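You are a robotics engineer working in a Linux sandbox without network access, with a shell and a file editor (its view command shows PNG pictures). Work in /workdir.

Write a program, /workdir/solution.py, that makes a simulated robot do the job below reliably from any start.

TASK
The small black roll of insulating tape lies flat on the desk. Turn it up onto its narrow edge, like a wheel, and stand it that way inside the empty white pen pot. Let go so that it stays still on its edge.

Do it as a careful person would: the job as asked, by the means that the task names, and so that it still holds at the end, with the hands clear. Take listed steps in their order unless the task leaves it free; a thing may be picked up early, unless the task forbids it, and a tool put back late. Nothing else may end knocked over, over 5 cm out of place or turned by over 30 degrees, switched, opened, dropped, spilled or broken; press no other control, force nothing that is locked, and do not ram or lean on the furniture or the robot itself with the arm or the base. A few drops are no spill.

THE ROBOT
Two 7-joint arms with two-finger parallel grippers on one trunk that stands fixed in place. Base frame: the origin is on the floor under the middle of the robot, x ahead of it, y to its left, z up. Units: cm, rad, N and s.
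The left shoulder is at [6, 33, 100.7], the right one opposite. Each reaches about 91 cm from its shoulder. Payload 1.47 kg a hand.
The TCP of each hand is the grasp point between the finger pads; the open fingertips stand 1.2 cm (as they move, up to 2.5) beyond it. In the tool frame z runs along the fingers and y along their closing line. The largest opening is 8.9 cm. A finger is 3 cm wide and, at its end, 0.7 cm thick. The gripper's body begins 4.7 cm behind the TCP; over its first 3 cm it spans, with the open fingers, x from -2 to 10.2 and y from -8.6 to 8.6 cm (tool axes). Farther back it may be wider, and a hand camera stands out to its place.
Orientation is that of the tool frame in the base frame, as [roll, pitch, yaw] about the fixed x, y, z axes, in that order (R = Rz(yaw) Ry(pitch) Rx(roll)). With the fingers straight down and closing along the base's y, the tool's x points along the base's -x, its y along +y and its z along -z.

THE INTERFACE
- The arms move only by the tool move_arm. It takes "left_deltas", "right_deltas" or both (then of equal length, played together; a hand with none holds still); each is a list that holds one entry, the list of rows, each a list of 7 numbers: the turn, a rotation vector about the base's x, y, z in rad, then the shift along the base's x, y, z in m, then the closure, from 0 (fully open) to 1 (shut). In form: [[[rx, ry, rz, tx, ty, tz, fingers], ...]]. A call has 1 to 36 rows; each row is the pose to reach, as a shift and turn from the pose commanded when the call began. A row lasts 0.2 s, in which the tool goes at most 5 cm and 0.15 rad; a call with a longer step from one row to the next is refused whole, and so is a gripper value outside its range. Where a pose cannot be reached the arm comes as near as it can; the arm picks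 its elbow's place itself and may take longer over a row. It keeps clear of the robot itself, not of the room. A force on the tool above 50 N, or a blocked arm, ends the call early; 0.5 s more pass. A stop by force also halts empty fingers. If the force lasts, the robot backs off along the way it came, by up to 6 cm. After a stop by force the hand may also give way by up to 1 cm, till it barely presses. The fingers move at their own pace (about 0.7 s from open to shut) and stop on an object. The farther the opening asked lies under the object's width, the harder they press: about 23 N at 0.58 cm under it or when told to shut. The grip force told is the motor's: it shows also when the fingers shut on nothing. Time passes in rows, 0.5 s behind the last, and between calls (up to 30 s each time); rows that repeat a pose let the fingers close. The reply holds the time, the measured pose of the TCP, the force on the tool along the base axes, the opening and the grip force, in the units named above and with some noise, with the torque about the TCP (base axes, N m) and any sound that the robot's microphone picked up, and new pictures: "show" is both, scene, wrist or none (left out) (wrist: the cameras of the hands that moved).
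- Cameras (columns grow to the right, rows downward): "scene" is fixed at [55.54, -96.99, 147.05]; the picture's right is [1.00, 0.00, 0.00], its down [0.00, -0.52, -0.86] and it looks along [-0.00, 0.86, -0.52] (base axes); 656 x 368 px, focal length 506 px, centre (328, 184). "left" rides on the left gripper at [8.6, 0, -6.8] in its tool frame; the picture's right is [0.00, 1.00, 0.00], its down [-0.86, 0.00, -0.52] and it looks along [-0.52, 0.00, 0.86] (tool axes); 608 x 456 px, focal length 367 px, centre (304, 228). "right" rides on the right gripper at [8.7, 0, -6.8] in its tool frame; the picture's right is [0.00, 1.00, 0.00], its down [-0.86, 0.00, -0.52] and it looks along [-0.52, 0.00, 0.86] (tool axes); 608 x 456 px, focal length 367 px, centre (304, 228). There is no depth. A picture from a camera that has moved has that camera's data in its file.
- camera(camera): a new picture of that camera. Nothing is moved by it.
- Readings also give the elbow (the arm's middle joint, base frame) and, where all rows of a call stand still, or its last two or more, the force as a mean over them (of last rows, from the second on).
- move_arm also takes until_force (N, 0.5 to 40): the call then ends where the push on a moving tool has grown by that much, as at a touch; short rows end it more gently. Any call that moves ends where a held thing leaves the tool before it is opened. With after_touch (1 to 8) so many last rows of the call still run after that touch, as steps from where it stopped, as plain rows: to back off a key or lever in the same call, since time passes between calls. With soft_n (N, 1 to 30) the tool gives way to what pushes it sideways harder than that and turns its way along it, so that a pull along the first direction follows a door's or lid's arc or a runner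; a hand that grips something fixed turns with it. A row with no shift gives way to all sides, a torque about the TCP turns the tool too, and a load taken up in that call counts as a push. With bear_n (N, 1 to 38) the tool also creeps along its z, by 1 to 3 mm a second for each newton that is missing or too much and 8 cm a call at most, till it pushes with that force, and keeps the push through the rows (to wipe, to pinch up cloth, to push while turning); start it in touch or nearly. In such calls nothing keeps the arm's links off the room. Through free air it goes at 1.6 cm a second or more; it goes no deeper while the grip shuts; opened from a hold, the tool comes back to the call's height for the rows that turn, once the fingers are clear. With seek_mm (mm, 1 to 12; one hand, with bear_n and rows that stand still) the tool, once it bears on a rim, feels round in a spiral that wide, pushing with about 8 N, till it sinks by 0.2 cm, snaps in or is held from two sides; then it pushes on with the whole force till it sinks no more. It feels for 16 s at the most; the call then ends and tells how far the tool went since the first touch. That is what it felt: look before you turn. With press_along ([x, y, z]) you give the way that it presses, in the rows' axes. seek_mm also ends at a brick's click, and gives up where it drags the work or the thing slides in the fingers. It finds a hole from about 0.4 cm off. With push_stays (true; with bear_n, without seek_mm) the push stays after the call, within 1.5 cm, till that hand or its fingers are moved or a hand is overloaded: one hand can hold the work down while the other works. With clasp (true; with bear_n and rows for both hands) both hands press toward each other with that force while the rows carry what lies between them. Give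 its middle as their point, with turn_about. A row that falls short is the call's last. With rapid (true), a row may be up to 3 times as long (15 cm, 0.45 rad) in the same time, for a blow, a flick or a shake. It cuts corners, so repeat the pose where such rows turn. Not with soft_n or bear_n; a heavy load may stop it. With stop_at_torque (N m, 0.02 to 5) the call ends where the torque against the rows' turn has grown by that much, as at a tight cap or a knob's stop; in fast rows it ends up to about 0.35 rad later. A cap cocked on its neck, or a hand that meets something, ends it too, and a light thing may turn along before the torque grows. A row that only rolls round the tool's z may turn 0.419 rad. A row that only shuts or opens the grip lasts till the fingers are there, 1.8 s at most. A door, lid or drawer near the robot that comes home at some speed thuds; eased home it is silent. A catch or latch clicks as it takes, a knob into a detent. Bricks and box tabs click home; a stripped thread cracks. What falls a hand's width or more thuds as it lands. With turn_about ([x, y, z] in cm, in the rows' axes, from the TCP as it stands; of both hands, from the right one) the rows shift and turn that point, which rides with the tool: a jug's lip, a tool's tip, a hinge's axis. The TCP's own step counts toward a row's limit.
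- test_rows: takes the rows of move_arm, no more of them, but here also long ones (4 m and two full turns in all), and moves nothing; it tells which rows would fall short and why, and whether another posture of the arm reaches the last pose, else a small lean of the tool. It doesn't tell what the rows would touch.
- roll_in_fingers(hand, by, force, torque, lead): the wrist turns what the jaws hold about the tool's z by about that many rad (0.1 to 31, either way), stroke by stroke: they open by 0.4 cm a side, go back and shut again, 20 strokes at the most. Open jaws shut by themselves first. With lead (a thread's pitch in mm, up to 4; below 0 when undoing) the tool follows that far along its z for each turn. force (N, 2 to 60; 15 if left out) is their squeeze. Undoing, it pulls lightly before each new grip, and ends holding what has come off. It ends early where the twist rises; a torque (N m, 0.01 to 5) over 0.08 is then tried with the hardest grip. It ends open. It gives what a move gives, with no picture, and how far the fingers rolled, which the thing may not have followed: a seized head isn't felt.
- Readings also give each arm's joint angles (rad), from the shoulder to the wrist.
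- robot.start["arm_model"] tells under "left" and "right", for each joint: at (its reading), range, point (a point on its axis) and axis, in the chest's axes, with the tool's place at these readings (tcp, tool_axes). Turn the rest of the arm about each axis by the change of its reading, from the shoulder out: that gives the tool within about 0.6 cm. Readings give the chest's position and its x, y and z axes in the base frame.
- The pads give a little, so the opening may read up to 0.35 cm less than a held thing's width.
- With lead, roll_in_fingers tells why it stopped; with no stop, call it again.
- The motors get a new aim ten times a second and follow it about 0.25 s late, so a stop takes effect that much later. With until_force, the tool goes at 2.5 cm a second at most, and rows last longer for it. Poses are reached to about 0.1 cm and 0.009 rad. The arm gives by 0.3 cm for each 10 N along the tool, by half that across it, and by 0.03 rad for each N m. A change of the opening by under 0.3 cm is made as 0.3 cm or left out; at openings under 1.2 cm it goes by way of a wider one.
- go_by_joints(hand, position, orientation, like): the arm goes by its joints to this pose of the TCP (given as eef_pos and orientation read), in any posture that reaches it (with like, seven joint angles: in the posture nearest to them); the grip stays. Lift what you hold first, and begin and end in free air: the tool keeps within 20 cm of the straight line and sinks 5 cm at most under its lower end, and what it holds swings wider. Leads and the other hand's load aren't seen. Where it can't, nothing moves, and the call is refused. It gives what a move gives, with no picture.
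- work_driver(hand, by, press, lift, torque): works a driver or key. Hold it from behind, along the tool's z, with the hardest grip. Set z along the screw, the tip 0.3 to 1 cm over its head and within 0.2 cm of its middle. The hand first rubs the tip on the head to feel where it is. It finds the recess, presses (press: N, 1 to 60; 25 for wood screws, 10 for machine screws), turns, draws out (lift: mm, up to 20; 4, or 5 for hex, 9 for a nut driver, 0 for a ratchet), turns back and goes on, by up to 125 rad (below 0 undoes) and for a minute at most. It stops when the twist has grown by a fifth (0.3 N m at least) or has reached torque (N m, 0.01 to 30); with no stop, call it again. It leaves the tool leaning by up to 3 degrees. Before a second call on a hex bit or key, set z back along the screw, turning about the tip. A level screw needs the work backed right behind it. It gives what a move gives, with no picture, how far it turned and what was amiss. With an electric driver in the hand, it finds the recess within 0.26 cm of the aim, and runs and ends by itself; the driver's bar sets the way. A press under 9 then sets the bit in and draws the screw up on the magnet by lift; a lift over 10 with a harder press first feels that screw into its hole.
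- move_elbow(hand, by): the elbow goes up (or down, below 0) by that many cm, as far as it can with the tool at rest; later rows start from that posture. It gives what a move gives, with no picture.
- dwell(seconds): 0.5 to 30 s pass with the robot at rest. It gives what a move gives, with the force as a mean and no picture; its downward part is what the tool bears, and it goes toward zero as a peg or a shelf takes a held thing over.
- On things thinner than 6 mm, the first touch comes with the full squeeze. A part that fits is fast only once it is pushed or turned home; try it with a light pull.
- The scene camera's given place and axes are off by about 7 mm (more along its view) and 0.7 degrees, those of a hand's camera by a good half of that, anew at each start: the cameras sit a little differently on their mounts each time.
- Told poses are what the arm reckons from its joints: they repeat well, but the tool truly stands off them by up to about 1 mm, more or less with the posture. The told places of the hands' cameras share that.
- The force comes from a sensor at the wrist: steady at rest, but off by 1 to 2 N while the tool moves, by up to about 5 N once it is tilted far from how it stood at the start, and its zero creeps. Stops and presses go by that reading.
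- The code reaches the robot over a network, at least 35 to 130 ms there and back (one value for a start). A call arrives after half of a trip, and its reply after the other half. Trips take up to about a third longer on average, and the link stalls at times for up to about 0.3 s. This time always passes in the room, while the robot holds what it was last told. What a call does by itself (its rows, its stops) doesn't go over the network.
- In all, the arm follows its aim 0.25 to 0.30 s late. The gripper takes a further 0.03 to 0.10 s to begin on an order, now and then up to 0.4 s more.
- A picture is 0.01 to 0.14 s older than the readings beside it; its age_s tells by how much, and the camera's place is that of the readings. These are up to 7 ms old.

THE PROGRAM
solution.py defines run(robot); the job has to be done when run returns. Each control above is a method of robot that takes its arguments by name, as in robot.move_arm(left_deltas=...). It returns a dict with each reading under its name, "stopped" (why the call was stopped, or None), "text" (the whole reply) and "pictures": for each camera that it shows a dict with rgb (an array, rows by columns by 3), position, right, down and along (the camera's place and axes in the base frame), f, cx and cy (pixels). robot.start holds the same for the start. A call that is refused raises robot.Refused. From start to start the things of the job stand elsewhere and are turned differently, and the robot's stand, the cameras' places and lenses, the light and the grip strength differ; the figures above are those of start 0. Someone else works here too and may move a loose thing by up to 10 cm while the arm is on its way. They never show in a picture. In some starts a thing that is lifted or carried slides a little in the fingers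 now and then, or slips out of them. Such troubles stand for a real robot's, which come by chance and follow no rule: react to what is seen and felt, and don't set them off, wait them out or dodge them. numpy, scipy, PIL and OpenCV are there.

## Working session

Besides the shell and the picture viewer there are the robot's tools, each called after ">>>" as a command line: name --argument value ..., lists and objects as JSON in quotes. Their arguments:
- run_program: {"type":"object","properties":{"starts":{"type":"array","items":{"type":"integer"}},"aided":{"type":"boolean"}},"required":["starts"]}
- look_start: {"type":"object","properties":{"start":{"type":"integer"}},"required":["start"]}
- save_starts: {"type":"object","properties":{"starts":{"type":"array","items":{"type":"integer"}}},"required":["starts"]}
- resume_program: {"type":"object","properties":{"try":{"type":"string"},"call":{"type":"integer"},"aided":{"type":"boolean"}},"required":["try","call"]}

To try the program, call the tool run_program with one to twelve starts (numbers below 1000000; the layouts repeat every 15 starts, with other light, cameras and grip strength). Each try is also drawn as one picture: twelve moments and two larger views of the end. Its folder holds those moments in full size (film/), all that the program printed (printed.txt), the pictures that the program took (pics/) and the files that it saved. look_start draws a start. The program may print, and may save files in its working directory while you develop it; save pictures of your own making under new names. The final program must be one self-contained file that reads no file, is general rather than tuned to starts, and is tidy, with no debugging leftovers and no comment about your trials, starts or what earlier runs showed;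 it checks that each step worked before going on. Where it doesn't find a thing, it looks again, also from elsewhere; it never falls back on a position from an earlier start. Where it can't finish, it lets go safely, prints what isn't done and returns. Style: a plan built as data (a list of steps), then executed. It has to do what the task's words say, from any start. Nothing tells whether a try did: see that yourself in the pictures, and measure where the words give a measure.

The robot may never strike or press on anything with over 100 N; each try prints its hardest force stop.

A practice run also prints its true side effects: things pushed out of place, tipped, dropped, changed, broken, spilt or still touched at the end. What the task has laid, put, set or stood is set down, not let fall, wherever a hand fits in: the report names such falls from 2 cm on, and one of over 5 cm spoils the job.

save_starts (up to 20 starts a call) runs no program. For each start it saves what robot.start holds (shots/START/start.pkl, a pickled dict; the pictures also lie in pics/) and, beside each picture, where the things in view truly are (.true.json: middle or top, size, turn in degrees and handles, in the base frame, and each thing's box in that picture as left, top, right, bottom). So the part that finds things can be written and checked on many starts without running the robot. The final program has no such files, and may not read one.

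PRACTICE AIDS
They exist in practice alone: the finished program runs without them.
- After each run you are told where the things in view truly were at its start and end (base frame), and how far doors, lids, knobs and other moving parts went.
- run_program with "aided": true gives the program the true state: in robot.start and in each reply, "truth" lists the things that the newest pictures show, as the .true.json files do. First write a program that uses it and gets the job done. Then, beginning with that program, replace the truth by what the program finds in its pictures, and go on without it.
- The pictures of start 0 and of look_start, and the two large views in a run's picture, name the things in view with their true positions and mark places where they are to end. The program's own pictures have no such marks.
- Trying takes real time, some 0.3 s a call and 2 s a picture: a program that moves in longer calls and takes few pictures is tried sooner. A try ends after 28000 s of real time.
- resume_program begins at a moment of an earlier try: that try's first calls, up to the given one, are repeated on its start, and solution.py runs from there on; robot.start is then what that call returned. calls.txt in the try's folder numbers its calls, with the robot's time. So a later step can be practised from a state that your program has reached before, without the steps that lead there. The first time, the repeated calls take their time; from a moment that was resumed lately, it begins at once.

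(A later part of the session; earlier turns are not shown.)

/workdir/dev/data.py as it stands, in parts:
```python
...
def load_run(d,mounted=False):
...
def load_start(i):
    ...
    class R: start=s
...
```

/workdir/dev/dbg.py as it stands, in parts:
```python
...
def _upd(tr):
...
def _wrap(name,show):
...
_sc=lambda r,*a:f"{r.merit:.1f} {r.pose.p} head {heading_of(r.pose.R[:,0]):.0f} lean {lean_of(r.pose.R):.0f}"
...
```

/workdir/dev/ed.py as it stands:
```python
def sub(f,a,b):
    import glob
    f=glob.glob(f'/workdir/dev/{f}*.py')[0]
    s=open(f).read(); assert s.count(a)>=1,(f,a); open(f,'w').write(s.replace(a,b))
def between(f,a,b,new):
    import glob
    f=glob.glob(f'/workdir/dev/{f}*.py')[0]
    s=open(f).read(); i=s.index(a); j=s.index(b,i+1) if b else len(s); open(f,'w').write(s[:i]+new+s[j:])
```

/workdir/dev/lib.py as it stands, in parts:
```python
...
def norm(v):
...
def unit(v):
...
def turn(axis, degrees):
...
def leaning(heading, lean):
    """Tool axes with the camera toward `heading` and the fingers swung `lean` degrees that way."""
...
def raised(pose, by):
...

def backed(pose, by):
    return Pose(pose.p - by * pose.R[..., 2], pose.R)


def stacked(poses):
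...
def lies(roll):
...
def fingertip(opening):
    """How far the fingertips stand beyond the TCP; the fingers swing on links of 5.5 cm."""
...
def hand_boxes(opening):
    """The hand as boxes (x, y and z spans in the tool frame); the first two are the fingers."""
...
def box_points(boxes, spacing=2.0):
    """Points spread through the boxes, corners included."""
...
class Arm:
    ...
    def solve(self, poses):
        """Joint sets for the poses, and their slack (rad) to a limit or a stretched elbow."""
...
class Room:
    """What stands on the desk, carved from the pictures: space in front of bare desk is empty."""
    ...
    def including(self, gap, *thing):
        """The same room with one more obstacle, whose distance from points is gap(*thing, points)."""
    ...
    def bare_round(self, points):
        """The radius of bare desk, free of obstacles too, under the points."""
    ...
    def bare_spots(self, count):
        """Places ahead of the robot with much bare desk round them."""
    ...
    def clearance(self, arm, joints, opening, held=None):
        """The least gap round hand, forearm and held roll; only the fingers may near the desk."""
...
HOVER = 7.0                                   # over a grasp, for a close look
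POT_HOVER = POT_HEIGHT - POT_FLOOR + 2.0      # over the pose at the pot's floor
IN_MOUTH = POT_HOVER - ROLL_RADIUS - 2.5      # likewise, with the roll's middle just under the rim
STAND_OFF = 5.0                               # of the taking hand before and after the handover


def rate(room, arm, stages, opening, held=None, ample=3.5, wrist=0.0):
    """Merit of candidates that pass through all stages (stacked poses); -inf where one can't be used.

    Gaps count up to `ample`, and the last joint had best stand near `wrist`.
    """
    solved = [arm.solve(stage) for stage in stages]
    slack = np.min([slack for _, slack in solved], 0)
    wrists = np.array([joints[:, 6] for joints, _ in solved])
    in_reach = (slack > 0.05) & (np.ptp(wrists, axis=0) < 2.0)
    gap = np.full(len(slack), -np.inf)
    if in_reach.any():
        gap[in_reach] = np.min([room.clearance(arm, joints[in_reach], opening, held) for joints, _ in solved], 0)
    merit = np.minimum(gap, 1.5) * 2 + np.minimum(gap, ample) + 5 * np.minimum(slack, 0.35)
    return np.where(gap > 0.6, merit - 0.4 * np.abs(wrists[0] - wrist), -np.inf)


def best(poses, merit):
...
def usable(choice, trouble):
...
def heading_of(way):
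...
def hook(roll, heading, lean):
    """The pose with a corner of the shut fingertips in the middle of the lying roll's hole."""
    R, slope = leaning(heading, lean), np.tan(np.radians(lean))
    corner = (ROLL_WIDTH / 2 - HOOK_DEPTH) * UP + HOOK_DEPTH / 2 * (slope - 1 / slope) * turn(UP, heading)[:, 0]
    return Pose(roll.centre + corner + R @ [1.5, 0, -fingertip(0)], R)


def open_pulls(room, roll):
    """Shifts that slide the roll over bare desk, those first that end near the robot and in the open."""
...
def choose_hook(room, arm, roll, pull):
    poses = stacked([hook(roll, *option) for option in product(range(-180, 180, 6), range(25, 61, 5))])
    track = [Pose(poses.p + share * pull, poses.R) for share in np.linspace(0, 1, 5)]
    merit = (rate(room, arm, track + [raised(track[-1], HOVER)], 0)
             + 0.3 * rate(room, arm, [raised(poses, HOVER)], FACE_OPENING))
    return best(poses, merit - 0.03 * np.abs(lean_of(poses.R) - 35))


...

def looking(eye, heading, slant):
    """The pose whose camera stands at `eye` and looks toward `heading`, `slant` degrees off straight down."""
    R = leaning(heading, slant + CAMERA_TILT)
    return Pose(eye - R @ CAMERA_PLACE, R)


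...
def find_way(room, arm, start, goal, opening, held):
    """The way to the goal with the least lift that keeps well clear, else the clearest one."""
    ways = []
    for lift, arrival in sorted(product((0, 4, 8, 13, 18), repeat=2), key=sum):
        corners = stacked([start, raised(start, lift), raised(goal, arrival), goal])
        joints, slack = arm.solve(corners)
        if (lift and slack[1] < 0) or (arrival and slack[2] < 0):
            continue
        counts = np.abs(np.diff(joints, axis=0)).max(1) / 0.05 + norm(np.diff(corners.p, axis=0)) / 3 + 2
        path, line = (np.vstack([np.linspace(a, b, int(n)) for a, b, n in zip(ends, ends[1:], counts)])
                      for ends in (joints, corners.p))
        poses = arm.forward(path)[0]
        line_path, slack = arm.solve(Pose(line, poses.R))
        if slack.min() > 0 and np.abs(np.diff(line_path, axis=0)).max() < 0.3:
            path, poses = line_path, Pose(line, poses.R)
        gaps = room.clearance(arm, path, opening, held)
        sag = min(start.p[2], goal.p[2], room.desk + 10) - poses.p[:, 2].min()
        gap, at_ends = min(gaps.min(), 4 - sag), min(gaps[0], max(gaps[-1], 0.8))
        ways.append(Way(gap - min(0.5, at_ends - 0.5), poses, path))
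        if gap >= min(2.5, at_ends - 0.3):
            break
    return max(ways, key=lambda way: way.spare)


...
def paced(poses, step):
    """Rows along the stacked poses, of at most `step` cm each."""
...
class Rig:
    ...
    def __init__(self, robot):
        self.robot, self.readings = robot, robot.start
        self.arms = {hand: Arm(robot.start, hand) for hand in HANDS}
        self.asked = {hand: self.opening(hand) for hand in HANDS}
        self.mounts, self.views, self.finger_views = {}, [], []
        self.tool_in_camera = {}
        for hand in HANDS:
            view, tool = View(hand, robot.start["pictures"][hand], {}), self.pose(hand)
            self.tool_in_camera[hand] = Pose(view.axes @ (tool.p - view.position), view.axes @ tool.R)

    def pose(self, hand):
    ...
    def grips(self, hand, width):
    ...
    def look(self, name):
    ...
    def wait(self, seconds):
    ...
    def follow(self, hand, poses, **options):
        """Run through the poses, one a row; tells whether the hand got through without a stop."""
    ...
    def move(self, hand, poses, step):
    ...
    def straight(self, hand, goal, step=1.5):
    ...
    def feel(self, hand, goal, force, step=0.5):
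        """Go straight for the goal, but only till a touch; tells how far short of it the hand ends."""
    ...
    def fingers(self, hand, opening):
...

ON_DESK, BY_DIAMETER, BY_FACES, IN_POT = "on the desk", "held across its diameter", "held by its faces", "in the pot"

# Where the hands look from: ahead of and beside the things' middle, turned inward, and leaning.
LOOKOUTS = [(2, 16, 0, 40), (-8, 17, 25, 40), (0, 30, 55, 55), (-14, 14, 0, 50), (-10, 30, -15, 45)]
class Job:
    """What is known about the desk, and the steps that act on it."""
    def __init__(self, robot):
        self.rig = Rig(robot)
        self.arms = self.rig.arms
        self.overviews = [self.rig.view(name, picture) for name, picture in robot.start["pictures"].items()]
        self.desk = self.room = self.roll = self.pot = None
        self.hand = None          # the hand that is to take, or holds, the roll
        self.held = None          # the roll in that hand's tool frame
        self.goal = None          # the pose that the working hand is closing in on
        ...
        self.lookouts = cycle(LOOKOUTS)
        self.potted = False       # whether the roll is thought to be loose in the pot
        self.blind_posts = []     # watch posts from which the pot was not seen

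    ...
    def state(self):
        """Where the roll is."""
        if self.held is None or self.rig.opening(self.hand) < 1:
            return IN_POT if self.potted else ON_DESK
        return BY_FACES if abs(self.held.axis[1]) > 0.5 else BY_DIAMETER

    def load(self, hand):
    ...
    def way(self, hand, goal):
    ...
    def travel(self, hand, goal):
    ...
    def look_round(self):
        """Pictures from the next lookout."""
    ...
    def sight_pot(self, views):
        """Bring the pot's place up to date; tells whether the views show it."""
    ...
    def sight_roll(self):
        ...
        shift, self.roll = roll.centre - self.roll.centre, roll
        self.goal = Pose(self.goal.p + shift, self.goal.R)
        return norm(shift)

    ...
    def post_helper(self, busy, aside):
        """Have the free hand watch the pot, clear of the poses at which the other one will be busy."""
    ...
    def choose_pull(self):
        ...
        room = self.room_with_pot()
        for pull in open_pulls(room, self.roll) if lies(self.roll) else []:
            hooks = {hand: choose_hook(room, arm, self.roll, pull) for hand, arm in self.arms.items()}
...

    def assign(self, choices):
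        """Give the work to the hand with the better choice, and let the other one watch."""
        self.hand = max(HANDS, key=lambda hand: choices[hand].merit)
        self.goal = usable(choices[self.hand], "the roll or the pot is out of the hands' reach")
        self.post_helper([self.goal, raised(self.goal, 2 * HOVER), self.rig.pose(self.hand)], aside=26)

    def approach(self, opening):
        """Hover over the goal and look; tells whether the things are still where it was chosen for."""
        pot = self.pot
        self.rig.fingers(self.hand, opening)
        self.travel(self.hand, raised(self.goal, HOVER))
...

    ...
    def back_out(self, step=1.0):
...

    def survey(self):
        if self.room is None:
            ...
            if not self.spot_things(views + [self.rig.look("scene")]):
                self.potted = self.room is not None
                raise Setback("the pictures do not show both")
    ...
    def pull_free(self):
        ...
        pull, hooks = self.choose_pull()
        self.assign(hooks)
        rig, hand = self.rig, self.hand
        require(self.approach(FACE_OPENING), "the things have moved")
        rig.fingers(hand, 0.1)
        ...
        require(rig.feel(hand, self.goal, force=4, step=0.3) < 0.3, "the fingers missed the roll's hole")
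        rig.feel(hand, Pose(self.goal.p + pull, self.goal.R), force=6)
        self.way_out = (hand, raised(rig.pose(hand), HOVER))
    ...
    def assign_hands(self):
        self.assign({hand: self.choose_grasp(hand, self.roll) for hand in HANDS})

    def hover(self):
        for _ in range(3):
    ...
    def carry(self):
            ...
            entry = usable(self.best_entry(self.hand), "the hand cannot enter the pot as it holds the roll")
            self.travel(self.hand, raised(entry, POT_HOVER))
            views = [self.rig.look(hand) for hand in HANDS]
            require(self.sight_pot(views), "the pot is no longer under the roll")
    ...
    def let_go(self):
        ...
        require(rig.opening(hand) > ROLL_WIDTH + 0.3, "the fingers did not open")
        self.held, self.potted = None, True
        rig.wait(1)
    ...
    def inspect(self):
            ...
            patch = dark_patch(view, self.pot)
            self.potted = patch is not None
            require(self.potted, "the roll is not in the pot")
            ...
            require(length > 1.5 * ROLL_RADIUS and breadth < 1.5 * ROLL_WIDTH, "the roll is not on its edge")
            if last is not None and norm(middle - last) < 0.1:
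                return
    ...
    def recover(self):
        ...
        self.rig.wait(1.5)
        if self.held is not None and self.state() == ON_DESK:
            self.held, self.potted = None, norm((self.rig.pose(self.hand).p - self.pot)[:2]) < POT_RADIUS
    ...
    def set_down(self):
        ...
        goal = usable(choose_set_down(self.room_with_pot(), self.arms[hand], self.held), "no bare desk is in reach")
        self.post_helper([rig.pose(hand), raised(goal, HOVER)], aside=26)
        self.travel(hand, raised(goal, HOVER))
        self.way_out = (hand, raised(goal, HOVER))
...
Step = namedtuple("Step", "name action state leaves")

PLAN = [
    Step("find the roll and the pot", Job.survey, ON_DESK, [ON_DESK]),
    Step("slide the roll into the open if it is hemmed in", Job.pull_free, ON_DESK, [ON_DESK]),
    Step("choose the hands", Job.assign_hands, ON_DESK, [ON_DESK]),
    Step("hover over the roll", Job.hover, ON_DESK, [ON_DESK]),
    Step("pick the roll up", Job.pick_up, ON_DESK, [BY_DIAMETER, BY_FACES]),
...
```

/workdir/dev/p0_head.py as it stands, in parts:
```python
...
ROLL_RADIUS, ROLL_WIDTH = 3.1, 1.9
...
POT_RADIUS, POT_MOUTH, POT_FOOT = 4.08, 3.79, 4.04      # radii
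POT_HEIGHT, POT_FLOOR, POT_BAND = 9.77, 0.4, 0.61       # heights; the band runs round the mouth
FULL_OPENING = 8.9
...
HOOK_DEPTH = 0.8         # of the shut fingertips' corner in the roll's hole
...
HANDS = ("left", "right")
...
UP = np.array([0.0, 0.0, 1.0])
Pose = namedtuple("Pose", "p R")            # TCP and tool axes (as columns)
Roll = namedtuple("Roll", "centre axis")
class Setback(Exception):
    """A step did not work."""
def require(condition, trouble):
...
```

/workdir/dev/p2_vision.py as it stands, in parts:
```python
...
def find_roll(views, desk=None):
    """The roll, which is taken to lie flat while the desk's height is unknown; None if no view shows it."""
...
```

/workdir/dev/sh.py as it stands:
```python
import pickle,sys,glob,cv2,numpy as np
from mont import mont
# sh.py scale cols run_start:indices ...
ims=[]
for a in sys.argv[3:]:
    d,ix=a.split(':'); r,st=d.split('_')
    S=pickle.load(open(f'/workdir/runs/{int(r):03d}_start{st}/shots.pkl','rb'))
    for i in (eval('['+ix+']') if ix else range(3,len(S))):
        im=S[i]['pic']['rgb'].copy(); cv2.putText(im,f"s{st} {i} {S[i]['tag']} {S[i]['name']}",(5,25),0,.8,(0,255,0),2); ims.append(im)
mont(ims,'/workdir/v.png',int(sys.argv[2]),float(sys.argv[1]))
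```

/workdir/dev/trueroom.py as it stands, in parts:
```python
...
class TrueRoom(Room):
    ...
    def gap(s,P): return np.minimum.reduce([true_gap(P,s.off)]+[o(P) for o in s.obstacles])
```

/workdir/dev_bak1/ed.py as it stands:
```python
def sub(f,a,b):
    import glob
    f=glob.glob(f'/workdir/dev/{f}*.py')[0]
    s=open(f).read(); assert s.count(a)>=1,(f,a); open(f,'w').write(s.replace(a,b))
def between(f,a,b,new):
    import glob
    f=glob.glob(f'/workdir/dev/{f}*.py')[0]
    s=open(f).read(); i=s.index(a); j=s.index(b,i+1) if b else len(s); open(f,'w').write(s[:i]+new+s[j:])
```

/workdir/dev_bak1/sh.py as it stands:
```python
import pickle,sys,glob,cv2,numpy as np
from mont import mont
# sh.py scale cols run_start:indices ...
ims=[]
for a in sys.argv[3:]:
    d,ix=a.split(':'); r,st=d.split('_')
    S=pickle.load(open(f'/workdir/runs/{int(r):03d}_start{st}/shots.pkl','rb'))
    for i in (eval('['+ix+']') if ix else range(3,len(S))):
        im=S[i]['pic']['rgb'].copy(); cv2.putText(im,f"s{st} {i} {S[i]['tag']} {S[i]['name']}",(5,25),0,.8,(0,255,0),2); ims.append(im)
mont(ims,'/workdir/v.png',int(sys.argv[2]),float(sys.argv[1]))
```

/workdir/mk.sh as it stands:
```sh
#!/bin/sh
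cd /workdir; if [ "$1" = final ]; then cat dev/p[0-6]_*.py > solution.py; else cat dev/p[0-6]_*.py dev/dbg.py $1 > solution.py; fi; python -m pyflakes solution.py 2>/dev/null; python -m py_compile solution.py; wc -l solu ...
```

```bash
cd /workdir/dev && python - <<'E'
from ed import *
sub('p1','''def backed(pose, by):''','''def shifted(pose, by):
    return Pose(pose.p + by, pose.R)


def rolled(pose, degrees):
    return Pose(pose.p, pose.R @ turn(UP, degrees))


def backed(pose, by):''')
sub('p4','(np.ptp(wrists, axis=0) < 2.0)','(np.abs(np.diff(wrists, axis=0)) < 2.0).all(0)')
sub('p4','Pose(poses.p + share * pull, poses.R)','shifted(poses, share * pull)')
sub('p6','Pose(self.goal.p + pull, self.goal.R)','shifted(self.goal, pull)')
sub('p6','Pose(self.goal.p + shift, self.goal.R)','shifted(self.goal, shift)')
sub('p4','''STAND_OFF = 5.0                               # of the taking hand before and after the handover
''','''STAND_OFF = 5.0                               # behind a grasp from the side
POUR_HEIGHT, POUR_ANGLE = 9.0, 140            # of the hand that tips a fallen roll out of the pot
''')
sub('p4','''def looking(''','''def choose_pour(room, arm, pot):
    """A grasp round the pot's wall, and the pose in which that hand tips the pot out over bare desk."""
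    tracks, landings = [], []
    for heading, spot, side in product(range(-120, 121, 15), room.bare_spots(40), (1, -1)):
        grasp = backed(Pose(pot + 0.67 * POT_HEIGHT * UP, leaning(heading, 75)), 0.6)
        upright = Pose(spot + POUR_HEIGHT * UP, grasp.R)
        tracks.append([backed(grasp, STAND_OFF), grasp, Pose((grasp.p + upright.p) / 2, grasp.R)]
                      + [rolled(upright, angle) for angle in np.linspace(0, side * POUR_ANGLE, 4)])
        landings.append(spot + 8 * unit((tracks[-1][-1].R @ grasp.R[2]) * [1, 1, 0]))
    stages = [stacked(stage) for stage in zip(*tracks)]
    carried = stages[-1].p - pot
    merit = (rate(room, arm, stages, FULL_OPENING) - 0.15 * norm(carried)
             + 0.8 * np.minimum(room.including(pot_gap, pot).bare_round(np.array(landings)), 10))
    bare = room.bare_round(pot + np.linspace(0.2, 1, 6)[:, None, None] * carried)
    merit = np.where((bare.min(0) > POT_RADIUS + 1) & (bare[-1] > 2 * POT_RADIUS), merit, -np.inf)
    return best(stages[1], merit), best(stages[-1], merit).pose


def looking(''')
between('p5','    for lift, arrival in sorted(','        counts =','''    heights = sorted(product((0, 4, 8, 13, 18), repeat=2), key=sum)
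    for turn_last, (lift, arrival) in product((False, True), heights):
        over_goal = raised(goal, arrival)
        corners = stacked([start, raised(start, lift)] + [Pose(over_goal.p, start.R)] * turn_last + [over_goal, goal])
        joints, slack = arm.solve(corners)
        if (lift and slack[1] < 0) or (turn_last and slack[2] < 0) or (arrival and slack[-2] < 0):
            continue
''')
between('p6','ON_DESK, BY_DIAMETER','# Where the hands look','''ON_DESK, BY_DIAMETER, BY_FACES = "on the desk", "held across its diameter", "held by its faces"
IN_POT, FALLEN_IN_POT, POT_IN_HAND = "in the pot", "fallen over in the pot", "in or beside the held pot"

''')
sub('p6','''        self.potted = False       # whether the roll is thought to be loose in the pot
''','''        self.place = ON_DESK      # where the roll is thought to be while no hand holds it
        self.tipped = None        # the pose in which the pot is emptied
''')
sub('p6','return IN_POT if self.potted else ON_DESK','return self.place')
sub('p6','self.potted = self.room is not None','self.place = ON_DESK if self.room is None else IN_POT')
sub('p6','self.held, self.potted = None, True','self.held, self.place = None, IN_POT')
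between('p6','            self.potted = patch is not None','            if last is not None and','''            if patch is None:
                self.place = ON_DESK
                raise Setback("the roll is not in the pot")
            middle, length, breadth = patch
            if length < 1.5 * ROLL_RADIUS or breadth > 1.5 * ROLL_WIDTH:
                self.place = FALLEN_IN_POT
                raise Setback("the roll is not on its edge")
''')
between('p6','        if self.held is not None and self.state() == ON_DESK:','        for hand in HANDS:','''        if self.state() == POT_IN_HAND:
            self.put_pot_back()
        if self.held is not None and self.state() == ON_DESK:
            over_pot = norm((self.rig.pose(self.hand).p - self.pot)[:2]) < POT_RADIUS
            self.held, self.place = None, IN_POT if over_pot else ON_DESK
''')
sub('p6','''    def survey(self):''','''    def take_pot(self):
        pours = {hand: choose_pour(self.room, arm, self.pot) for hand, arm in self.arms.items()}
        self.assign({hand: grasp for hand, (grasp, _) in pours.items()})
        rig, hand, pot = self.rig, self.hand, self.pot
        rig.fingers(hand, FULL_OPENING)
        self.travel(hand, backed(self.goal, STAND_OFF))
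        require(self.sight_pot([rig.look(camera) for camera in HANDS]) and norm(self.pot - pot) < 1, "the pot has moved")
        self.goal, self.tipped = shifted(self.goal, self.pot - pot), pours[hand][1]
        self.way_out = (hand, backed(self.goal, STAND_OFF))
        rig.straight(hand, backed(self.goal, STAND_OFF - 0.5))
        require(rig.feel(hand, self.goal, force=4) < 0.3, "the fingers met something")
        rig.fingers(hand, 0)
        require(rig.grips(hand, 2 * POT_FOOT), "the fingers missed the pot")
        self.place = POT_IN_HAND

    def tip_out(self):
        rig, hand = self.rig, self.hand
        upright = Pose(self.tipped.p, self.goal.R)
        rig.move(hand, stacked([self.goal, raised(self.goal, 1.5), upright, self.tipped]), step=1.0)
        rig.wait(2)
        rig.straight(hand, raised(self.tipped, 3), step=0.5)

    def put_pot_back(self):
        rig, hand, start = self.rig, self.hand, self.rig.pose(self.hand)
        above = raised(self.goal, start.p[2] - self.goal.p[2])
        rig.follow(hand, paced(stacked([start, Pose(start.p, above.R), above]), 1.0))
        rig.feel(hand, raised(self.goal, -0.5), force=3, step=0.3)
        rig.fingers(hand, FULL_OPENING)
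        self.place = ON_DESK
        self.back_out(step=0.5)

    def survey(self):''')
sub('p6','''PLAN = [
''','''PLAN = [
    Step("take hold of the pot", Job.take_pot, FALLEN_IN_POT, [POT_IN_HAND]),
    Step("tip the fallen roll out of the pot", Job.tip_out, POT_IN_HAND, [POT_IN_HAND]),
    Step("put the pot back", Job.put_pot_back, POT_IN_HAND, [ON_DESK]),
''')
sub('p6','''            self.travel(self.hand, raised(entry, POT_HOVER))
''','''            above = raised(entry, POT_HOVER)
            away = (self.rig.pose(self.hand).p - above.p) * [1, 1, 0]
            beside = shifted(above, 6 * unit(away))
            if norm(away) > 6 and self.arms[self.hand].solve(beside)[1][0] > 0 < self.way(self.hand, beside).spare:
                self.travel(self.hand, beside)
            self.travel(self.hand, above)
''')
E
cat >> dbg.py <<'E'
_wrap('choose_pour',lambda r,*a:_sc(r[0])+f' | {r[1].p} {r[1].R[:,0]}')
E
cat > t13.py <<'E'
from data import *
import time
for d in sorted(glob.glob('../runs/01[34]_*')):
    V=load_run(d,True); rig,_=load_start(int(d.split('start')[1])%15); T=V[0].truth|V[1].truth|V[2].truth|V[5].truth
    room=Room(V[:7],76.,[(T['roll'],3.1),(T['pot'],4.08)]); t=time.time(); o=[]
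    for h in HANDS:
        g,tp=choose_pour(room,rig.arms[h],T['pot']); o.append(f"{h} {g.merit:.1f} head {heading_of(g.pose.R[:,2]):.0f} at {tp.p[:2]} dir {(tp.R@g.pose.R[2])}")
    print(d[8:],T['pot'][:2],*o,round(time.time()-t,1))
E
python t13.py
```

```text
013_start12 [70.9  6.4] left 12.2 head -75 at [72. 15.] dir [ 0.49  0.59 -0.65] right 12.4 head 75 at [72.  0.] dir [ 0.49 -0.59 -0.65] 1.7
013_start13 [67.6  4.8] left 12.0 head -75 at [69. 15.] dir [ 0.49  0.59 -0.65] right 11.9 head 75 at [63. -5.] dir [ 0.49 -0.59 -0.65] 1.8
013_start14 [62.6  8.5] left 12.3 head -90 at [66. 15.] dir [ 0.62  0.44 -0.65] right 12.3 head 90 at [69.  5.] dir [ 0.62 -0.44 -0.65] 1.8
013_start3 [64.7 -6. ] left 12.3 head -90 at [72. -5.] dir [ 0.62  0.44 -0.65] right -inf head -120 at [66.  0.] dir [-0.32  0.69 -0.65] 1.8
014_start15 [72.9 14.1] left 12.0 head 60 at [66.  5.] dir [ 0.32 -0.69 -0.65] right 12.1 head 75 at [69.  5.] dir [ 0.49 -0.59 -0.65] 1.7
014_start16 [62.5 11.9] left 12.1 head -75 at [60. 20.] dir [ 0.49  0.59 -0.65] right 12.3 head 75 at [69. 10.] dir [ 0.49 -0.59 -0.65] 1.7
014_start17 [58.7 -0.3] left 12.3 head -90 at [63.  5.] dir [ 0.62  0.44 -0.65] right 11.8 head 90 at [66.  0.] dir [ 0.62 -0.44 -0.65] 1.8
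014_start18 [64.7 -6. ] left 12.3 head -90 at [72. -5.] dir [ 0.62  0.44 -0.65] right 11.1 head 75 at [ 69. -10.] dir [ 0.49 -0.59 -0.65] 1.7
014_start19 [63.7 22.3] left 12.3 head 75 at [63. 15.] dir [ 0.49 -0.59 -0.65] right 12.4 head 90 at [66. 15.] dir [ 0.62 -0.44 -0.65] 1.7
014_start20 [69.3 14.6] left 12.1 head 60 at [66.  5.] dir [ 0.32 -0.69 -0.65] right 12.0 head 75 at [66.  5.] dir [ 0.49 -0.59 -0.65] 1.7
014_start21 [78.  13.6] left -inf head -120 at [69.  0.] dir [-0.32  0.69 -0.65] right 12.2 head 60 at [78.  5.] dir [ 0.32 -0.69 -0.65] 1.7
014_start22 [ 76.7 -10.9] left 12.0 head -45 at [72. -5.] dir [ 0.13  0.75 -0.65] right 12.4 head -45 at [72. -5.] dir [ 0.13  0.75 -0.65] 1.6
014_start23 [73.3 18.8] left 12.1 head 60 at [72. 10.] dir [ 0.32 -0.69 -0.65] right 12.1 head 60 at [72. 10.] dir [ 0.32 -0.69 -0.65] 1.7
014_start24 [75.2  5.1] left 12.1 head -75 at [78. 10.] dir [ 0.49  0.59 -0.65] right 12.0 head 75 at [72. -5.] dir [ 0.49 -0.59 -0.65] 1.7
```

```bash
cd /workdir/dev && python - <<'E'
from ed import *
sub('p4','''FULL_OPENING) - 0.15 * norm(carried)
''','''FULL_OPENING) - 0.15 * norm(carried) - arm.side * stages[1].R[:, 1, 2]
''')
between('p6','    def assign(self, choices):','    def approach(','''    def assign(self, choices):
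        """Give the work to the hand with the better choice."""
        self.hand = max(HANDS, key=lambda hand: choices[hand].merit)
        self.goal = usable(choices[self.hand], "the roll or the pot is out of the hands' reach")

    def make_room(self, *poses):
        """Have the free hand stand well aside while the other one goes down to these poses."""
        self.post_helper([self.rig.pose(self.hand), *poses, *(raised(pose, 2 * HOVER) for pose in poses)], aside=26)

''')
sub('p6','''        self.assign(hooks)
''','''        self.assign(hooks)
        self.make_room(self.goal, shifted(self.goal, pull))
''')
sub('p6','''self.roll) for hand in HANDS})
''','''self.roll) for hand in HANDS})
        self.make_room(self.goal)
''')
sub('p6','''        rig, hand, pot = self.rig, self.hand, self.pot
''','''        rig, hand, pot = self.rig, self.hand, self.pot
        self.tipped = pours[hand][1]
        self.make_room(self.goal, self.tipped)
''')
sub('p6','''        require(self.sight_pot([rig.look(camera) for camera in HANDS]) and norm(self.pot - pot) < 1, "the pot has moved")
        self.goal, self.tipped = shifted(self.goal, self.pot - pot), pours[hand][1]
''','''        pot_seen = self.sight_pot([rig.look(camera) for camera in HANDS])
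        require(pot_seen and norm(self.pot - pot) < 1, "the pot has moved")
        self.goal = shifted(self.goal, self.pot - pot)
''')
sub('p6','''        self.post_helper([rig.pose(hand), raised(goal, HOVER)], aside=26)
''','''        self.make_room(goal)
''')
E
cat > x_resume.py <<'E'

_run1=run
def run(robot):
    st=dict(_pk.load(open('/workdir/shots/5/start.pkl','rb'))); print(sorted(robot.start)); st.update({k:v for k,v in robot.start.items()})
    st.update(robot.dwell(seconds=.5)); st['pictures']={}; tr=[]
    for c in ('scene','left','right'):
        r=robot.camera(camera=c); st['pictures'][c]=r['pictures'][c]; _upd(r.get('truth'))
    robot.start=st
    oi=Job.__init__
    def ini(j,r):
        oi(j,r); j.desk=76.; j.pot=_TR['pot']; j.roll=Roll(j.pot+[0,-15,1],UP); j.hand='left'
        v=j.look_round()+j.look_round(); j.room=Room(j.overviews+v,j.desk,[(j.roll.centre,3.1),(j.pot,4.08)]); j.place=IN_POT
    Job.__init__=ini
    _run1(robot)
E
cd ..; ./mk.sh dev/x_resume.py; grep -n "7[3-9]\.[0-9]" runs/014_start20/calls.txt | cut -c1-120 | head
```

```text
1547 solution.py
39:39 73.1 s move_arm
40:40 75.1 s move_arm
41:41 77.2 s dwell
42:42 78.7 s move_arm
```

>>> resume_program --try "014_start20" --call 42 --aided true

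```text
start 20: the program ran to its end; ended at 638 s after 232 calls; force stops 0; side effects: pen pot was pushed out of place; picture: runs/015_start20/film.png
truly, at the start (base frame, cm): insulating tape middle [59.2, -11.5, 76.9], turned 84.0 degrees; pen pot top [69.3, 14.6, 76.4], turned -3.0 degrees; pen pot middle [69.3, 14.6, 80.9], turned -3.0 degrees; fineliner pen middle [81.6, 11.4, 84.4], turned 179.0 degrees; fineliner pen middle [82.1, 13.2, 84.7], turned 143.0 degrees; fineliner pen middle [82.1, 9.8, 84.1], turned -145.0 degrees; fineliner pen middle [83.6, 14.3, 85.0], turned 107.0 degrees; fineliner pen middle [83.5, 8.6, 85.0], turned -109.0 degrees
truly, at the end (base frame, cm): insulating tape middle [84.2, -1.6, 77.4], turned -167.0 degrees; pen pot top [56.3, 6.0, 76.4], turned 26.0 degrees; fineliner pen middle [82.1, 13.2, 84.7], turned 143.0 degrees; pen pot middle [56.3, 6.0, 80.9], turned 26.0 degrees; fineliner pen middle [83.6, 14.3, 85.0], turned 107.0 degrees; fineliner pen middle [81.6, 11.4, 84.4], turned 179.0 degrees; grey laptop lid middle [87.1, -25.6, 83.5], turned to -0.0 degrees (shut 0.0, open 100.0); fineliner pen middle [82.1, 9.8, 84.1], turned -145.0 degrees; fineliner pen middle [85.4, 14.1, 84.1], turned 71.0 degrees; grey laptop middle [88.8, -25.7, 82.7], turned -92.0 degrees; fineliner pen middle [83.5, 8.6, 85.0], turned -109.0 degrees; fineliner pen middle [86.9, 13.1, 84.4], turned 35.0 degrees; headset middle [88.1, 33.0, 78.1], turned -80.0 degrees; fineliner pen middle [87.5, 11.4, 84.7], turned -1.0 degrees; fineliner pen middle [85.3, 8.7, 84.1], turned -73.0 degrees; fineliner pen middle [86.9, 9.6, 85.0], turned -37.0 degrees
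truly, parts that move: keyboard number pad three key slides from 0 (shut) to 2 (open) mm: -0 at the start, -0 to -0 on the way, -0 at the end; keyboard number pad two key slides from 0 (shut) to 2 (open) mm: -0 at the start, -0 to -0 on the way, -0 at the end; grey laptop lid turns from 0 (shut) to 100 (open) degrees: -0 at the start, -0 to -0 on the way, -0 at the end; keyboard number pad zero key slides from 0 (shut) to 2 (open) mm: -0 at the start, -0 to -0 on the way, -0 at the end; keyboard number pad one key slides from 0 (shut) to 2 (open) mm: -0 at the start, -0 to -0 on the way, -0 at the end; keyboard number pad five key slides from 0 (shut) to 2 (open) mm: -0 at the start, -0 to -0 on the way, -0 at the end; keyboard forward arrow key slides from 0 (shut) to 2 (open) mm: -0 at the start, -0 to -0 on the way, -0 at the end; keyboard down arrow key slides from 0 (shut) to 2 (open) mm: -0 at the start, -0 to -0 on the way, -0 at the end
['arm_model', 'chest axes', 'chest position', "left joints allow a turn about the tool's z of", 'left_eef_pos', 'left_elbow', 'left_force', 'left_ft_torque', 'left_gripper_force', 'left_joint angles', 'left_mean force', 'left_opening', 'left_orientation', 'pictures', 'right_eef_pos', 'right_elbow', 'right_force', 'right_ft_torque', 'right_gripper_force', 'right_joint angles', 'right_mean force', 'right_opening', 'right_orientation', 'stopped', 'text', 'time', 'truth']
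Could not see that the roll stands still on its edge: the roll is not on its edge.
Could not slide the roll into the open if it is hemmed in: the roll or the pot is out of the hands' reach.
Could not slide the roll into the open if it is hemmed in: the roll or the pot is out of the hands' reach.
Could not slide the roll into the open if it is hemmed in: the roll or the pot is out of the hands' reach.
Could not slide the roll into the open if it is hemmed in: the roll or the pot is out of the hands' reach.
Could not slide the roll into the open if it is hemmed in: the roll or the pot is out of the hands' reach.
Could not slide the roll into the open if it is hemmed in: the roll or the pot is out of the hands' reach.
Could not slide the roll into the open if it is hemmed in: the roll or the pot is out of the hands' reach.
Could not slide the roll into the open if it is hemmed in: the roll or the pot is out of the hands' reach.
Could not slide the roll into the open if it is hemmed in: the roll or the pot is out of the hands' reach.
Could not slide the roll into the open if it is hemmed in: the roll or the pot is out of the hands' reach.
Could not slide the roll into the open if it is hemmed in: the roll or the pot is out of the hands' reach.
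Could not slide the roll into the open if it is hemmed in: the roll or the pot is out of the hands' reach.
Not done: find the roll and the pot; slide the roll into the open if it is hemmed in; choose the hands; hover over the roll; pick the roll up; tip the roll toward the other hand; take the roll by its faces; make way and look at the pot; bring the roll upright over the pot; lower the roll to the pot's floor; let go; see that the roll stands still on its edge; take the hands clear.
```

```bash
cd /workdir && sed -n '/STEP take hold/,/STEP find the/p' runs/015_start20/moves.txt | sed 's/err \[[^]]*\]//' | cut -c1-190; python - <<'E'
import pickle
S=pickle.load(open('runs/015_start20/shots.pkl','rb'))
for i,s in enumerate(S[:20]): print(i,s['tag'],[t['centre'] for t in s['truth'] or [] if t['name']=='pen pot' and 'centre' in t],end='; ')
E
cd dev; python sh.py 0.6 3 15_20:8,9,10,11,12,13
```

```text
STEP take hold of the pot left
  * choose_pour 11.9 [68.91 15.08 82.7 ] head -60 lean 75 | [69. 20. 85.] [ 0.46  0.49 -0.74] cpu 0.9
  * choose_pour 13.1 [69.2 14.  82.7] head 90 lean 75 | [66.  5. 85.] [ 0.64 -0.2  -0.74] cpu 0.9
  * choose_watch_post 12.6 [58.69 29.98 96.11] head -56 lean 58 cpu 0.3
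  * find_way spare 5.8 top 96.1 cpu 0.0
    take_pot l t 103.7 [61.48 24.73 94.59]  0.004 w 8.89 F [1.2, 0.1, 0.3] q [-0.1, 0.2, 0.1, 2.0, 0.8, 0.8, -1.4] el 129 [69.  14.1 77.3] 180 
    take_pot l t 105.8 [58.65 29.96 96.08]  0.004 w 8.89 F [1.6, -0.4, 1.6] q [-0.3, 0.1, 0.0, 2.2, 1.3, 1.0, -2.1] el 130 [69.  14.1 77.3] 180 
    take_pot r t 107.1 [ 61.22 -11.01 103.98]  0.0 w 8.89 F [-0.1, 0.7, 0.1] q [0.4, -0.0, 0.0, 2.2, 0.1, 0.3, -0.2] el 130 [69.  14.1 77.3] 180 
  * find_way spare 1.3 top 104.0 cpu 0.1
    take_pot r t 109.4 [64.3  -3.1  96.14]  0.005 w 8.89 F [0.0, 0.3, 0.1] q [0.2, 0.4, 0.2, 1.8, 0.5, 0.6, -0.8] el 126 [69.  14.1 77.3] 180 
    take_pot r t 111.7 [66.93  3.23 89.92]  0.004 w 8.89 F [0.0, 0.6, 0.3] q [0.1, 0.7, 0.4, 1.5, 0.8, 0.8, -1.4] el 119 [69.  14.1 77.3] 180 
    take_pot r t 114.2 [69.19  9.25 84.  ]  0.008 w 8.89 F [-0.3, 0.3, -0.3] q [-0.0, 1.2, 0.7, 1.2, 1.0, 0.8, -2.1] el 107 [69.  14.1 77.3] 180 
  * find_pot [8, 9] [69.18 14.56 76.05] ERR [-0.02  0.06  0.05] cpu 0.1
    take_pot r t 117.4 [69.14  9.54 83.86]  0.006 w 8.89 F [0.2, 0.4, -0.3] q [0.3, 1.1, 0.1, 1.1, 1.5, 1.1, -2.2] el 109 [69.  14.1 77.3] 180 
    take_pot r t 120.7 [69.19 14.05 82.75]  0.006 w 8.89 F [0.0, 0.3, 0.0] q [0.3, 1.2, 0.2, 1.0, 1.5, 1.0, -2.1] el 106 [69.  14.1 77.3] 180 
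    take_pot r t 122.4 [69.19 14.02 82.73]  0.0 w 7.96 F [-0.3, 0.1, 0.2] q [0.3, 1.2, 0.2, 1.0, 1.5, 1.0, -2.1] el 106 [69.  14.1 77.4] 180 
STEP tip the fallen roll out of the pot right
    tip_out r t 131.2 [66.02  4.99 84.99]  0.005 w 8.01 F [0.1, 0.6, -0.7] q [0.2, 0.9, 0.1, 1.4, 1.5, 1.1, 0.2] el 114 [84.2 -1.6 77.4] 171 
    tip_out r t 136.5 [65.98  5.01 88.05]  0.007 w 8.01 F [-0.1, 0.7, -1.0] q [0.2, 0.9, 0.1, 1.4, 1.5, 1.1, 0.2] el 116 [84.2 -1.6 77.4] 171 
STEP put the pot back right
    put_pot_back r t 141.5 [65.95  4.96 88.03]  0.17 w 2.24 F [-0.9, 0.3, 0.0] q [0.2, 0.9, 0.1, 1.4, 1.5, 1.1, -2.1] el 116 [84.2 -1.6 77.4] 171 ['stopped in row 23 (right hand): the held t
    put_pot_back r t 151.0 [69.16 13.99 82.22]  0.01 w 0.0 F [0.1, 0.3, 0.0] q [0.3, 1.2, 0.2, 1.0, 1.4, 1.0, -2.1] el 106 [84.2 -1.6 77.4] 171 
    put_pot_back r t 152.9 [69.17 13.98 82.25]  0.002 w 8.89 F [0.1, 0.3, 0.0] q [0.3, 1.2, 0.2, 1.0, 1.4, 1.0, -2.1] el 106 [84.2 -1.6 77.4] 171 
    put_pot_back r t 156.4 [69.25  9.1  84.02]  0.006 w 8.89 F [-0.1, 0.4, -0.3] q [0.2, 1.1, 0.2, 1.1, 1.4, 1.1, -2.2] el 109 [84.2 -1.6 77.4] 171 
STEP find the roll and the pot right
0 start [[69.2, 14.5, 80.9]]; 1 start [[69.2, 14.5, 80.9]]; 2 start [[69.2, 14.5, 80.9]]; 3 start [[69.2, 14.5, 80.9]]; 4 start [[69.2, 14.5, 80.9]]; 5 start [[69.2, 14.5, 80.9]]; 6 start [[69.2, 14.5, 80.9]]; 7 inspect [[69.2, 14.5, 80.9]]; 8 take_pot [[69.2, 14.5, 80.9]]; 9 take_pot [[69.2, 14.5, 80.9]]; 10 survey []; 11 survey []; 12 survey [[56.3, 6.0, 80.9]]; 13 survey [[56.3, 6.0, 80.9]]; 14 survey [[56.3, 6.0, 80.9]]; 15 survey [[56.3, 6.0, 80.9]]; 16 survey []; 17 survey []; 18 survey [[56.3, 6.0, 80.9]]; 19 survey [[56.3, 6.0, 80.9]]; 
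```

View /workdir/v.png

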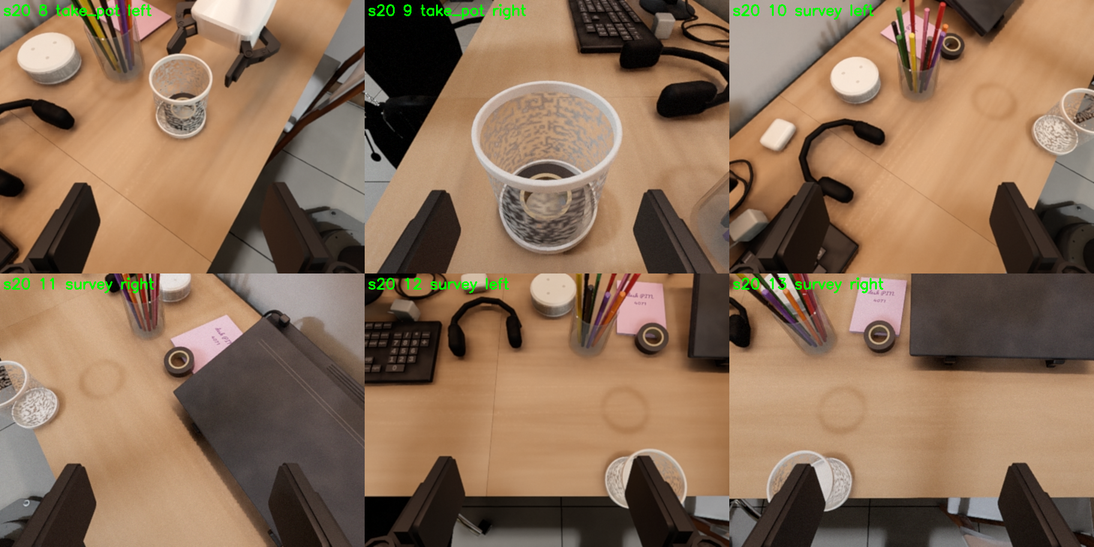

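```bash
cd /workdir/dev && cat > t13.py <<'E'
from data import *
import time
G=0.67*POT_HEIGHT
def tipping(foot,heading,lean,tilt):
    s,c=abs(np.sin(np.radians(tilt))),np.cos(np.radians(tilt))
    return backed(Pose(foot+(POT_RADIUS*s+max(G*c,(G-POT_HEIGHT)*c))*UP,leaning(heading,lean-tilt)),0.6)
for d in sorted(glob.glob('../runs/01[34]_*')):
    V=load_run(d,True); rig,_=load_start(int(d.split('start')[1])%15); T=V[0].truth|V[1].truth|V[2].truth|V[5].truth
    room=Room(V[:7],76.,[(T['roll'],3.1),(T['pot'],4.08)]); t=time.time(); o=[]; pot=T['pot']
    for h in HANDS:
        arm=rig.arms[h]
        opts=list(product(range(-180,180,15),(75,62),[pot,*room.bare_spots(40)]))
        st=[stacked(s) for s in zip(*[[backed(tipping(pot,hd,l,0),5),tipping(pot,hd,l,0)]+[tipping(sp,hd,l,a) for a in np.linspace(0,125,5)] for hd,l,sp in opts])]
        m=rate(room,arm,st,8.2)-.1*norm(st[2].p-st[1].p); i=np.argmax(m)
        o.append(f"{h} {m[i]:.1f} n {np.isfinite(m).sum()} {opts[i][:2]} {opts[i][2][:2]}")
    print(d[8:],T['pot'][:2],*o,round(time.time()-t,1))
E
python t13.py
```

```text
013_start12 [70.9  6.4] left 4.5 n 3 (-90, 75) [66. 20.] right 2.7 n 1 (90, 75) [ 66. -15.] 2.6
013_start13 [67.6  4.8] left 4.0 n 6 (-75, 75) [63. 20.] right 1.2 n 1 (90, 75) [ 63. -10.] 2.7
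013_start14 [62.6  8.5] left 4.7 n 2 (-90, 75) [66. 20.] right 3.1 n 3 (90, 75) [ 66. -20.] 2.6
013_start3 [64.7 -6. ] left 3.9 n 4 (-105, 75) [66. 10.] right -inf n 0 (-180, 75) [64.7 -6. ] 2.5
014_start15 [72.9 14.1] left -inf n 0 (-180, 75) [72.9 14.1] right 2.1 n 1 (75, 75) [ 63. -20.] 2.6
014_start16 [62.5 11.9] left 5.7 n 11 (-90, 75) [62.5 11.9] right 3.2 n 12 (90, 75) [ 63. -15.] 2.7
014_start17 [58.7 -0.3] left 4.4 n 3 (-105, 75) [58.7 -0.3] right 4.3 n 6 (90, 75) [ 60. -15.] 2.7
014_start18 [64.7 -6. ] left 3.3 n 4 (-90, 75) [66. 20.] right -inf n 0 (-180, 75) [64.7 -6. ] 2.5
014_start19 [63.7 22.3] left 5.8 n 10 (-75, 75) [63.7 22.3] right 2.3 n 5 (90, 75) [ 63. -15.] 2.5
014_start20 [69.3 14.6] left 4.2 n 1 (60, 75) [66.  5.] right 0.5 n 1 (90, 75) [ 63. -10.] 2.5
014_start21 [78.  13.6] left -inf n 0 (-180, 75) [78.  13.6] right -inf n 0 (-180, 75) [78.  13.6] 2.6
014_start22 [ 76.7 -10.9] left 1.5 n 3 (-75, 75) [63. 20.] right -inf n 0 (-180, 75) [ 76.7 -10.9] 2.6
014_start23 [73.3 18.8] left -inf n 0 (-180, 75) [73.3 18.8] right -inf n 0 (-180, 75) [73.3 18.8] 2.5
014_start24 [75.2  5.1] left 3.6 n 1 (-90, 75) [69. 20.] right -inf n 0 (-180, 75) [75.2  5.1] 2.6
```

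```bash
cd /workdir/dev && grep find_roll ../runs/015_start20/moves.txt | head -4 | cut -c1-150; python - <<'E'
from ed import *
sub('p6','if lies(self.roll) else []','if abs(self.roll.axis[2]) > 0.9 else []')
sub('p4','''    corner = (ROLL_WIDTH / 2 - HOOK_DEPTH) * UP + HOOK_DEPTH / 2 * (slope - 1 / slope) * turn(UP, heading)[:, 0]
    return Pose(roll.centre + corner + R @ [1.5, 0, -fingertip(0)], R)''','''    top = roll.centre + ROLL_WIDTH / 2 * roll.axis * np.sign(roll.axis[2])
    corner = top + HOOK_DEPTH * ((slope - 1 / slope) / 2 * turn(UP, heading)[:, 0] - UP)
    return Pose(corner + R @ [1.5, 0, -fingertip(0)], R)''')
E
cat > t14.py <<'E'
from trueroom import *
V=load_run('../runs/015_start20',True); rig,V0=load_start(5)
roll=find_roll(V[10:14],76.); print(roll)
for pot in (np.array([56.3,6,76]),np.array([69.3,14.6,76])):
  room=Room(V0+V[10:14],76.,[(roll.centre,3.1),(np.array([56.3,6,76]),4.08)]).including(pot_gap,pot)
  P=open_pulls(room,roll); print(len(P))
  for R in (room,TrueRoom().including(pot_gap,pot)):
    for p in P[:3]: print(p,[choose_hook(R,rig.arms[h],roll,p).merit for h in HANDS])
    for h in HANDS:
        arm=rig.arms[h]; o=list(product(range(-90,90,6),range(25,61,5))); poses=stacked([hook(roll,*x) for x in o]); j,s=arm.solve(poses); g=np.where(s>.05,R.clearance(arm,j,0),-9); i=np.argmax(g)
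        pts=box_points(hand_boxes(0)); gg=R.gap(poses.p[i]+pts@poses.R[i].T); print(h,o[i],g[i],pts[np.argmin(gg)],gg.min())
E
python t14.py
```

```text
  * find_roll [10, 11, 12, 13] [84.23 -1.55 77.76] [-0. -0.  1.] ERR [0.03 0.05 0.36] cpu 0.5
  * find_roll [14, 15, 16, 17] [84.3  -1.59 77.65] [-0.  0.  1.] ERR [0.1  0.01 0.25] cpu 1.2
  * find_roll [14, 15, 16, 17, 18, 19] [84.28 -1.57 77.7 ] [-0.  0.  1.] ERR [0.08 0.03 0.3 ] cpu 1.4
  * find_roll [20, 21, 22, 23] [84.28 -1.56 77.75] [-0. -0.  1.] ERR [0.08 0.04 0.35] cpu 0.4
Roll(centre=array([84.25, -1.55, 77.76]), axis=array([-0., -0.,  1.]))
16
[-14.   0.   0.] [np.float64(-inf), np.float64(-inf)]
[-8.31  3.44  0.  ] [np.float64(-inf), np.float64(-inf)]
[-12.93   5.36   0.  ] [np.float64(-inf), np.float64(-inf)]
left (-30, 45) 0.8318224326113466 [ 2.2  5.  -4.7] 0.8318224326113324
right (-18, 60) 0.5362569611492607 [ 2.2  5.  -4.7] 0.5362569611492904
[-14.   0.   0.] [np.float64(4.29841289841269), np.float64(4.312866972526696)]
[-8.31  3.44  0.  ] [np.float64(5.520316928934457), np.float64(5.84209561029642)]
[-12.93   5.36   0.  ] [np.float64(-inf), np.float64(-inf)]
left (-30, 40) 1.8909948725415529 [  2.2  -5.  -14.2] 1.8909948725415733
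right (-18, 60) 1.6822697219836868 [ 0.7  5.5 -2.6] 1.6822697219837082
16
[-14.   0.   0.] [np.float64(-inf), np.float64(-inf)]
[-8.31  3.44  0.  ] [np.float64(-inf), np.float64(-inf)]
[-9.  0.  0.] [np.float64(-inf), np.float64(-inf)]
left (-30, 45) 0.8318224326113466 [ 2.2  5.  -4.7] 0.8318224326113324
right (-18, 60) 0.5362569611492607 [ 2.2  5.  -4.7] 0.5362569611492904
[-14.   0.   0.] [np.float64(5.633087325886323), np.float64(5.84209561029642)]
[-8.31  3.44  0.  ] [np.float64(5.520316928934457), np.float64(5.84209561029642)]
[-9.  0.  0.] [np.float64(5.925042694050054), np.float64(5.84209561029642)]
left (-30, 45) 1.9270544679001844 [-0.7 -5.5 -5.8] 1.9270544679001915
right (-18, 60) 1.6822697219836868 [ 0.7  5.5 -2.6] 1.6822697219837082
```

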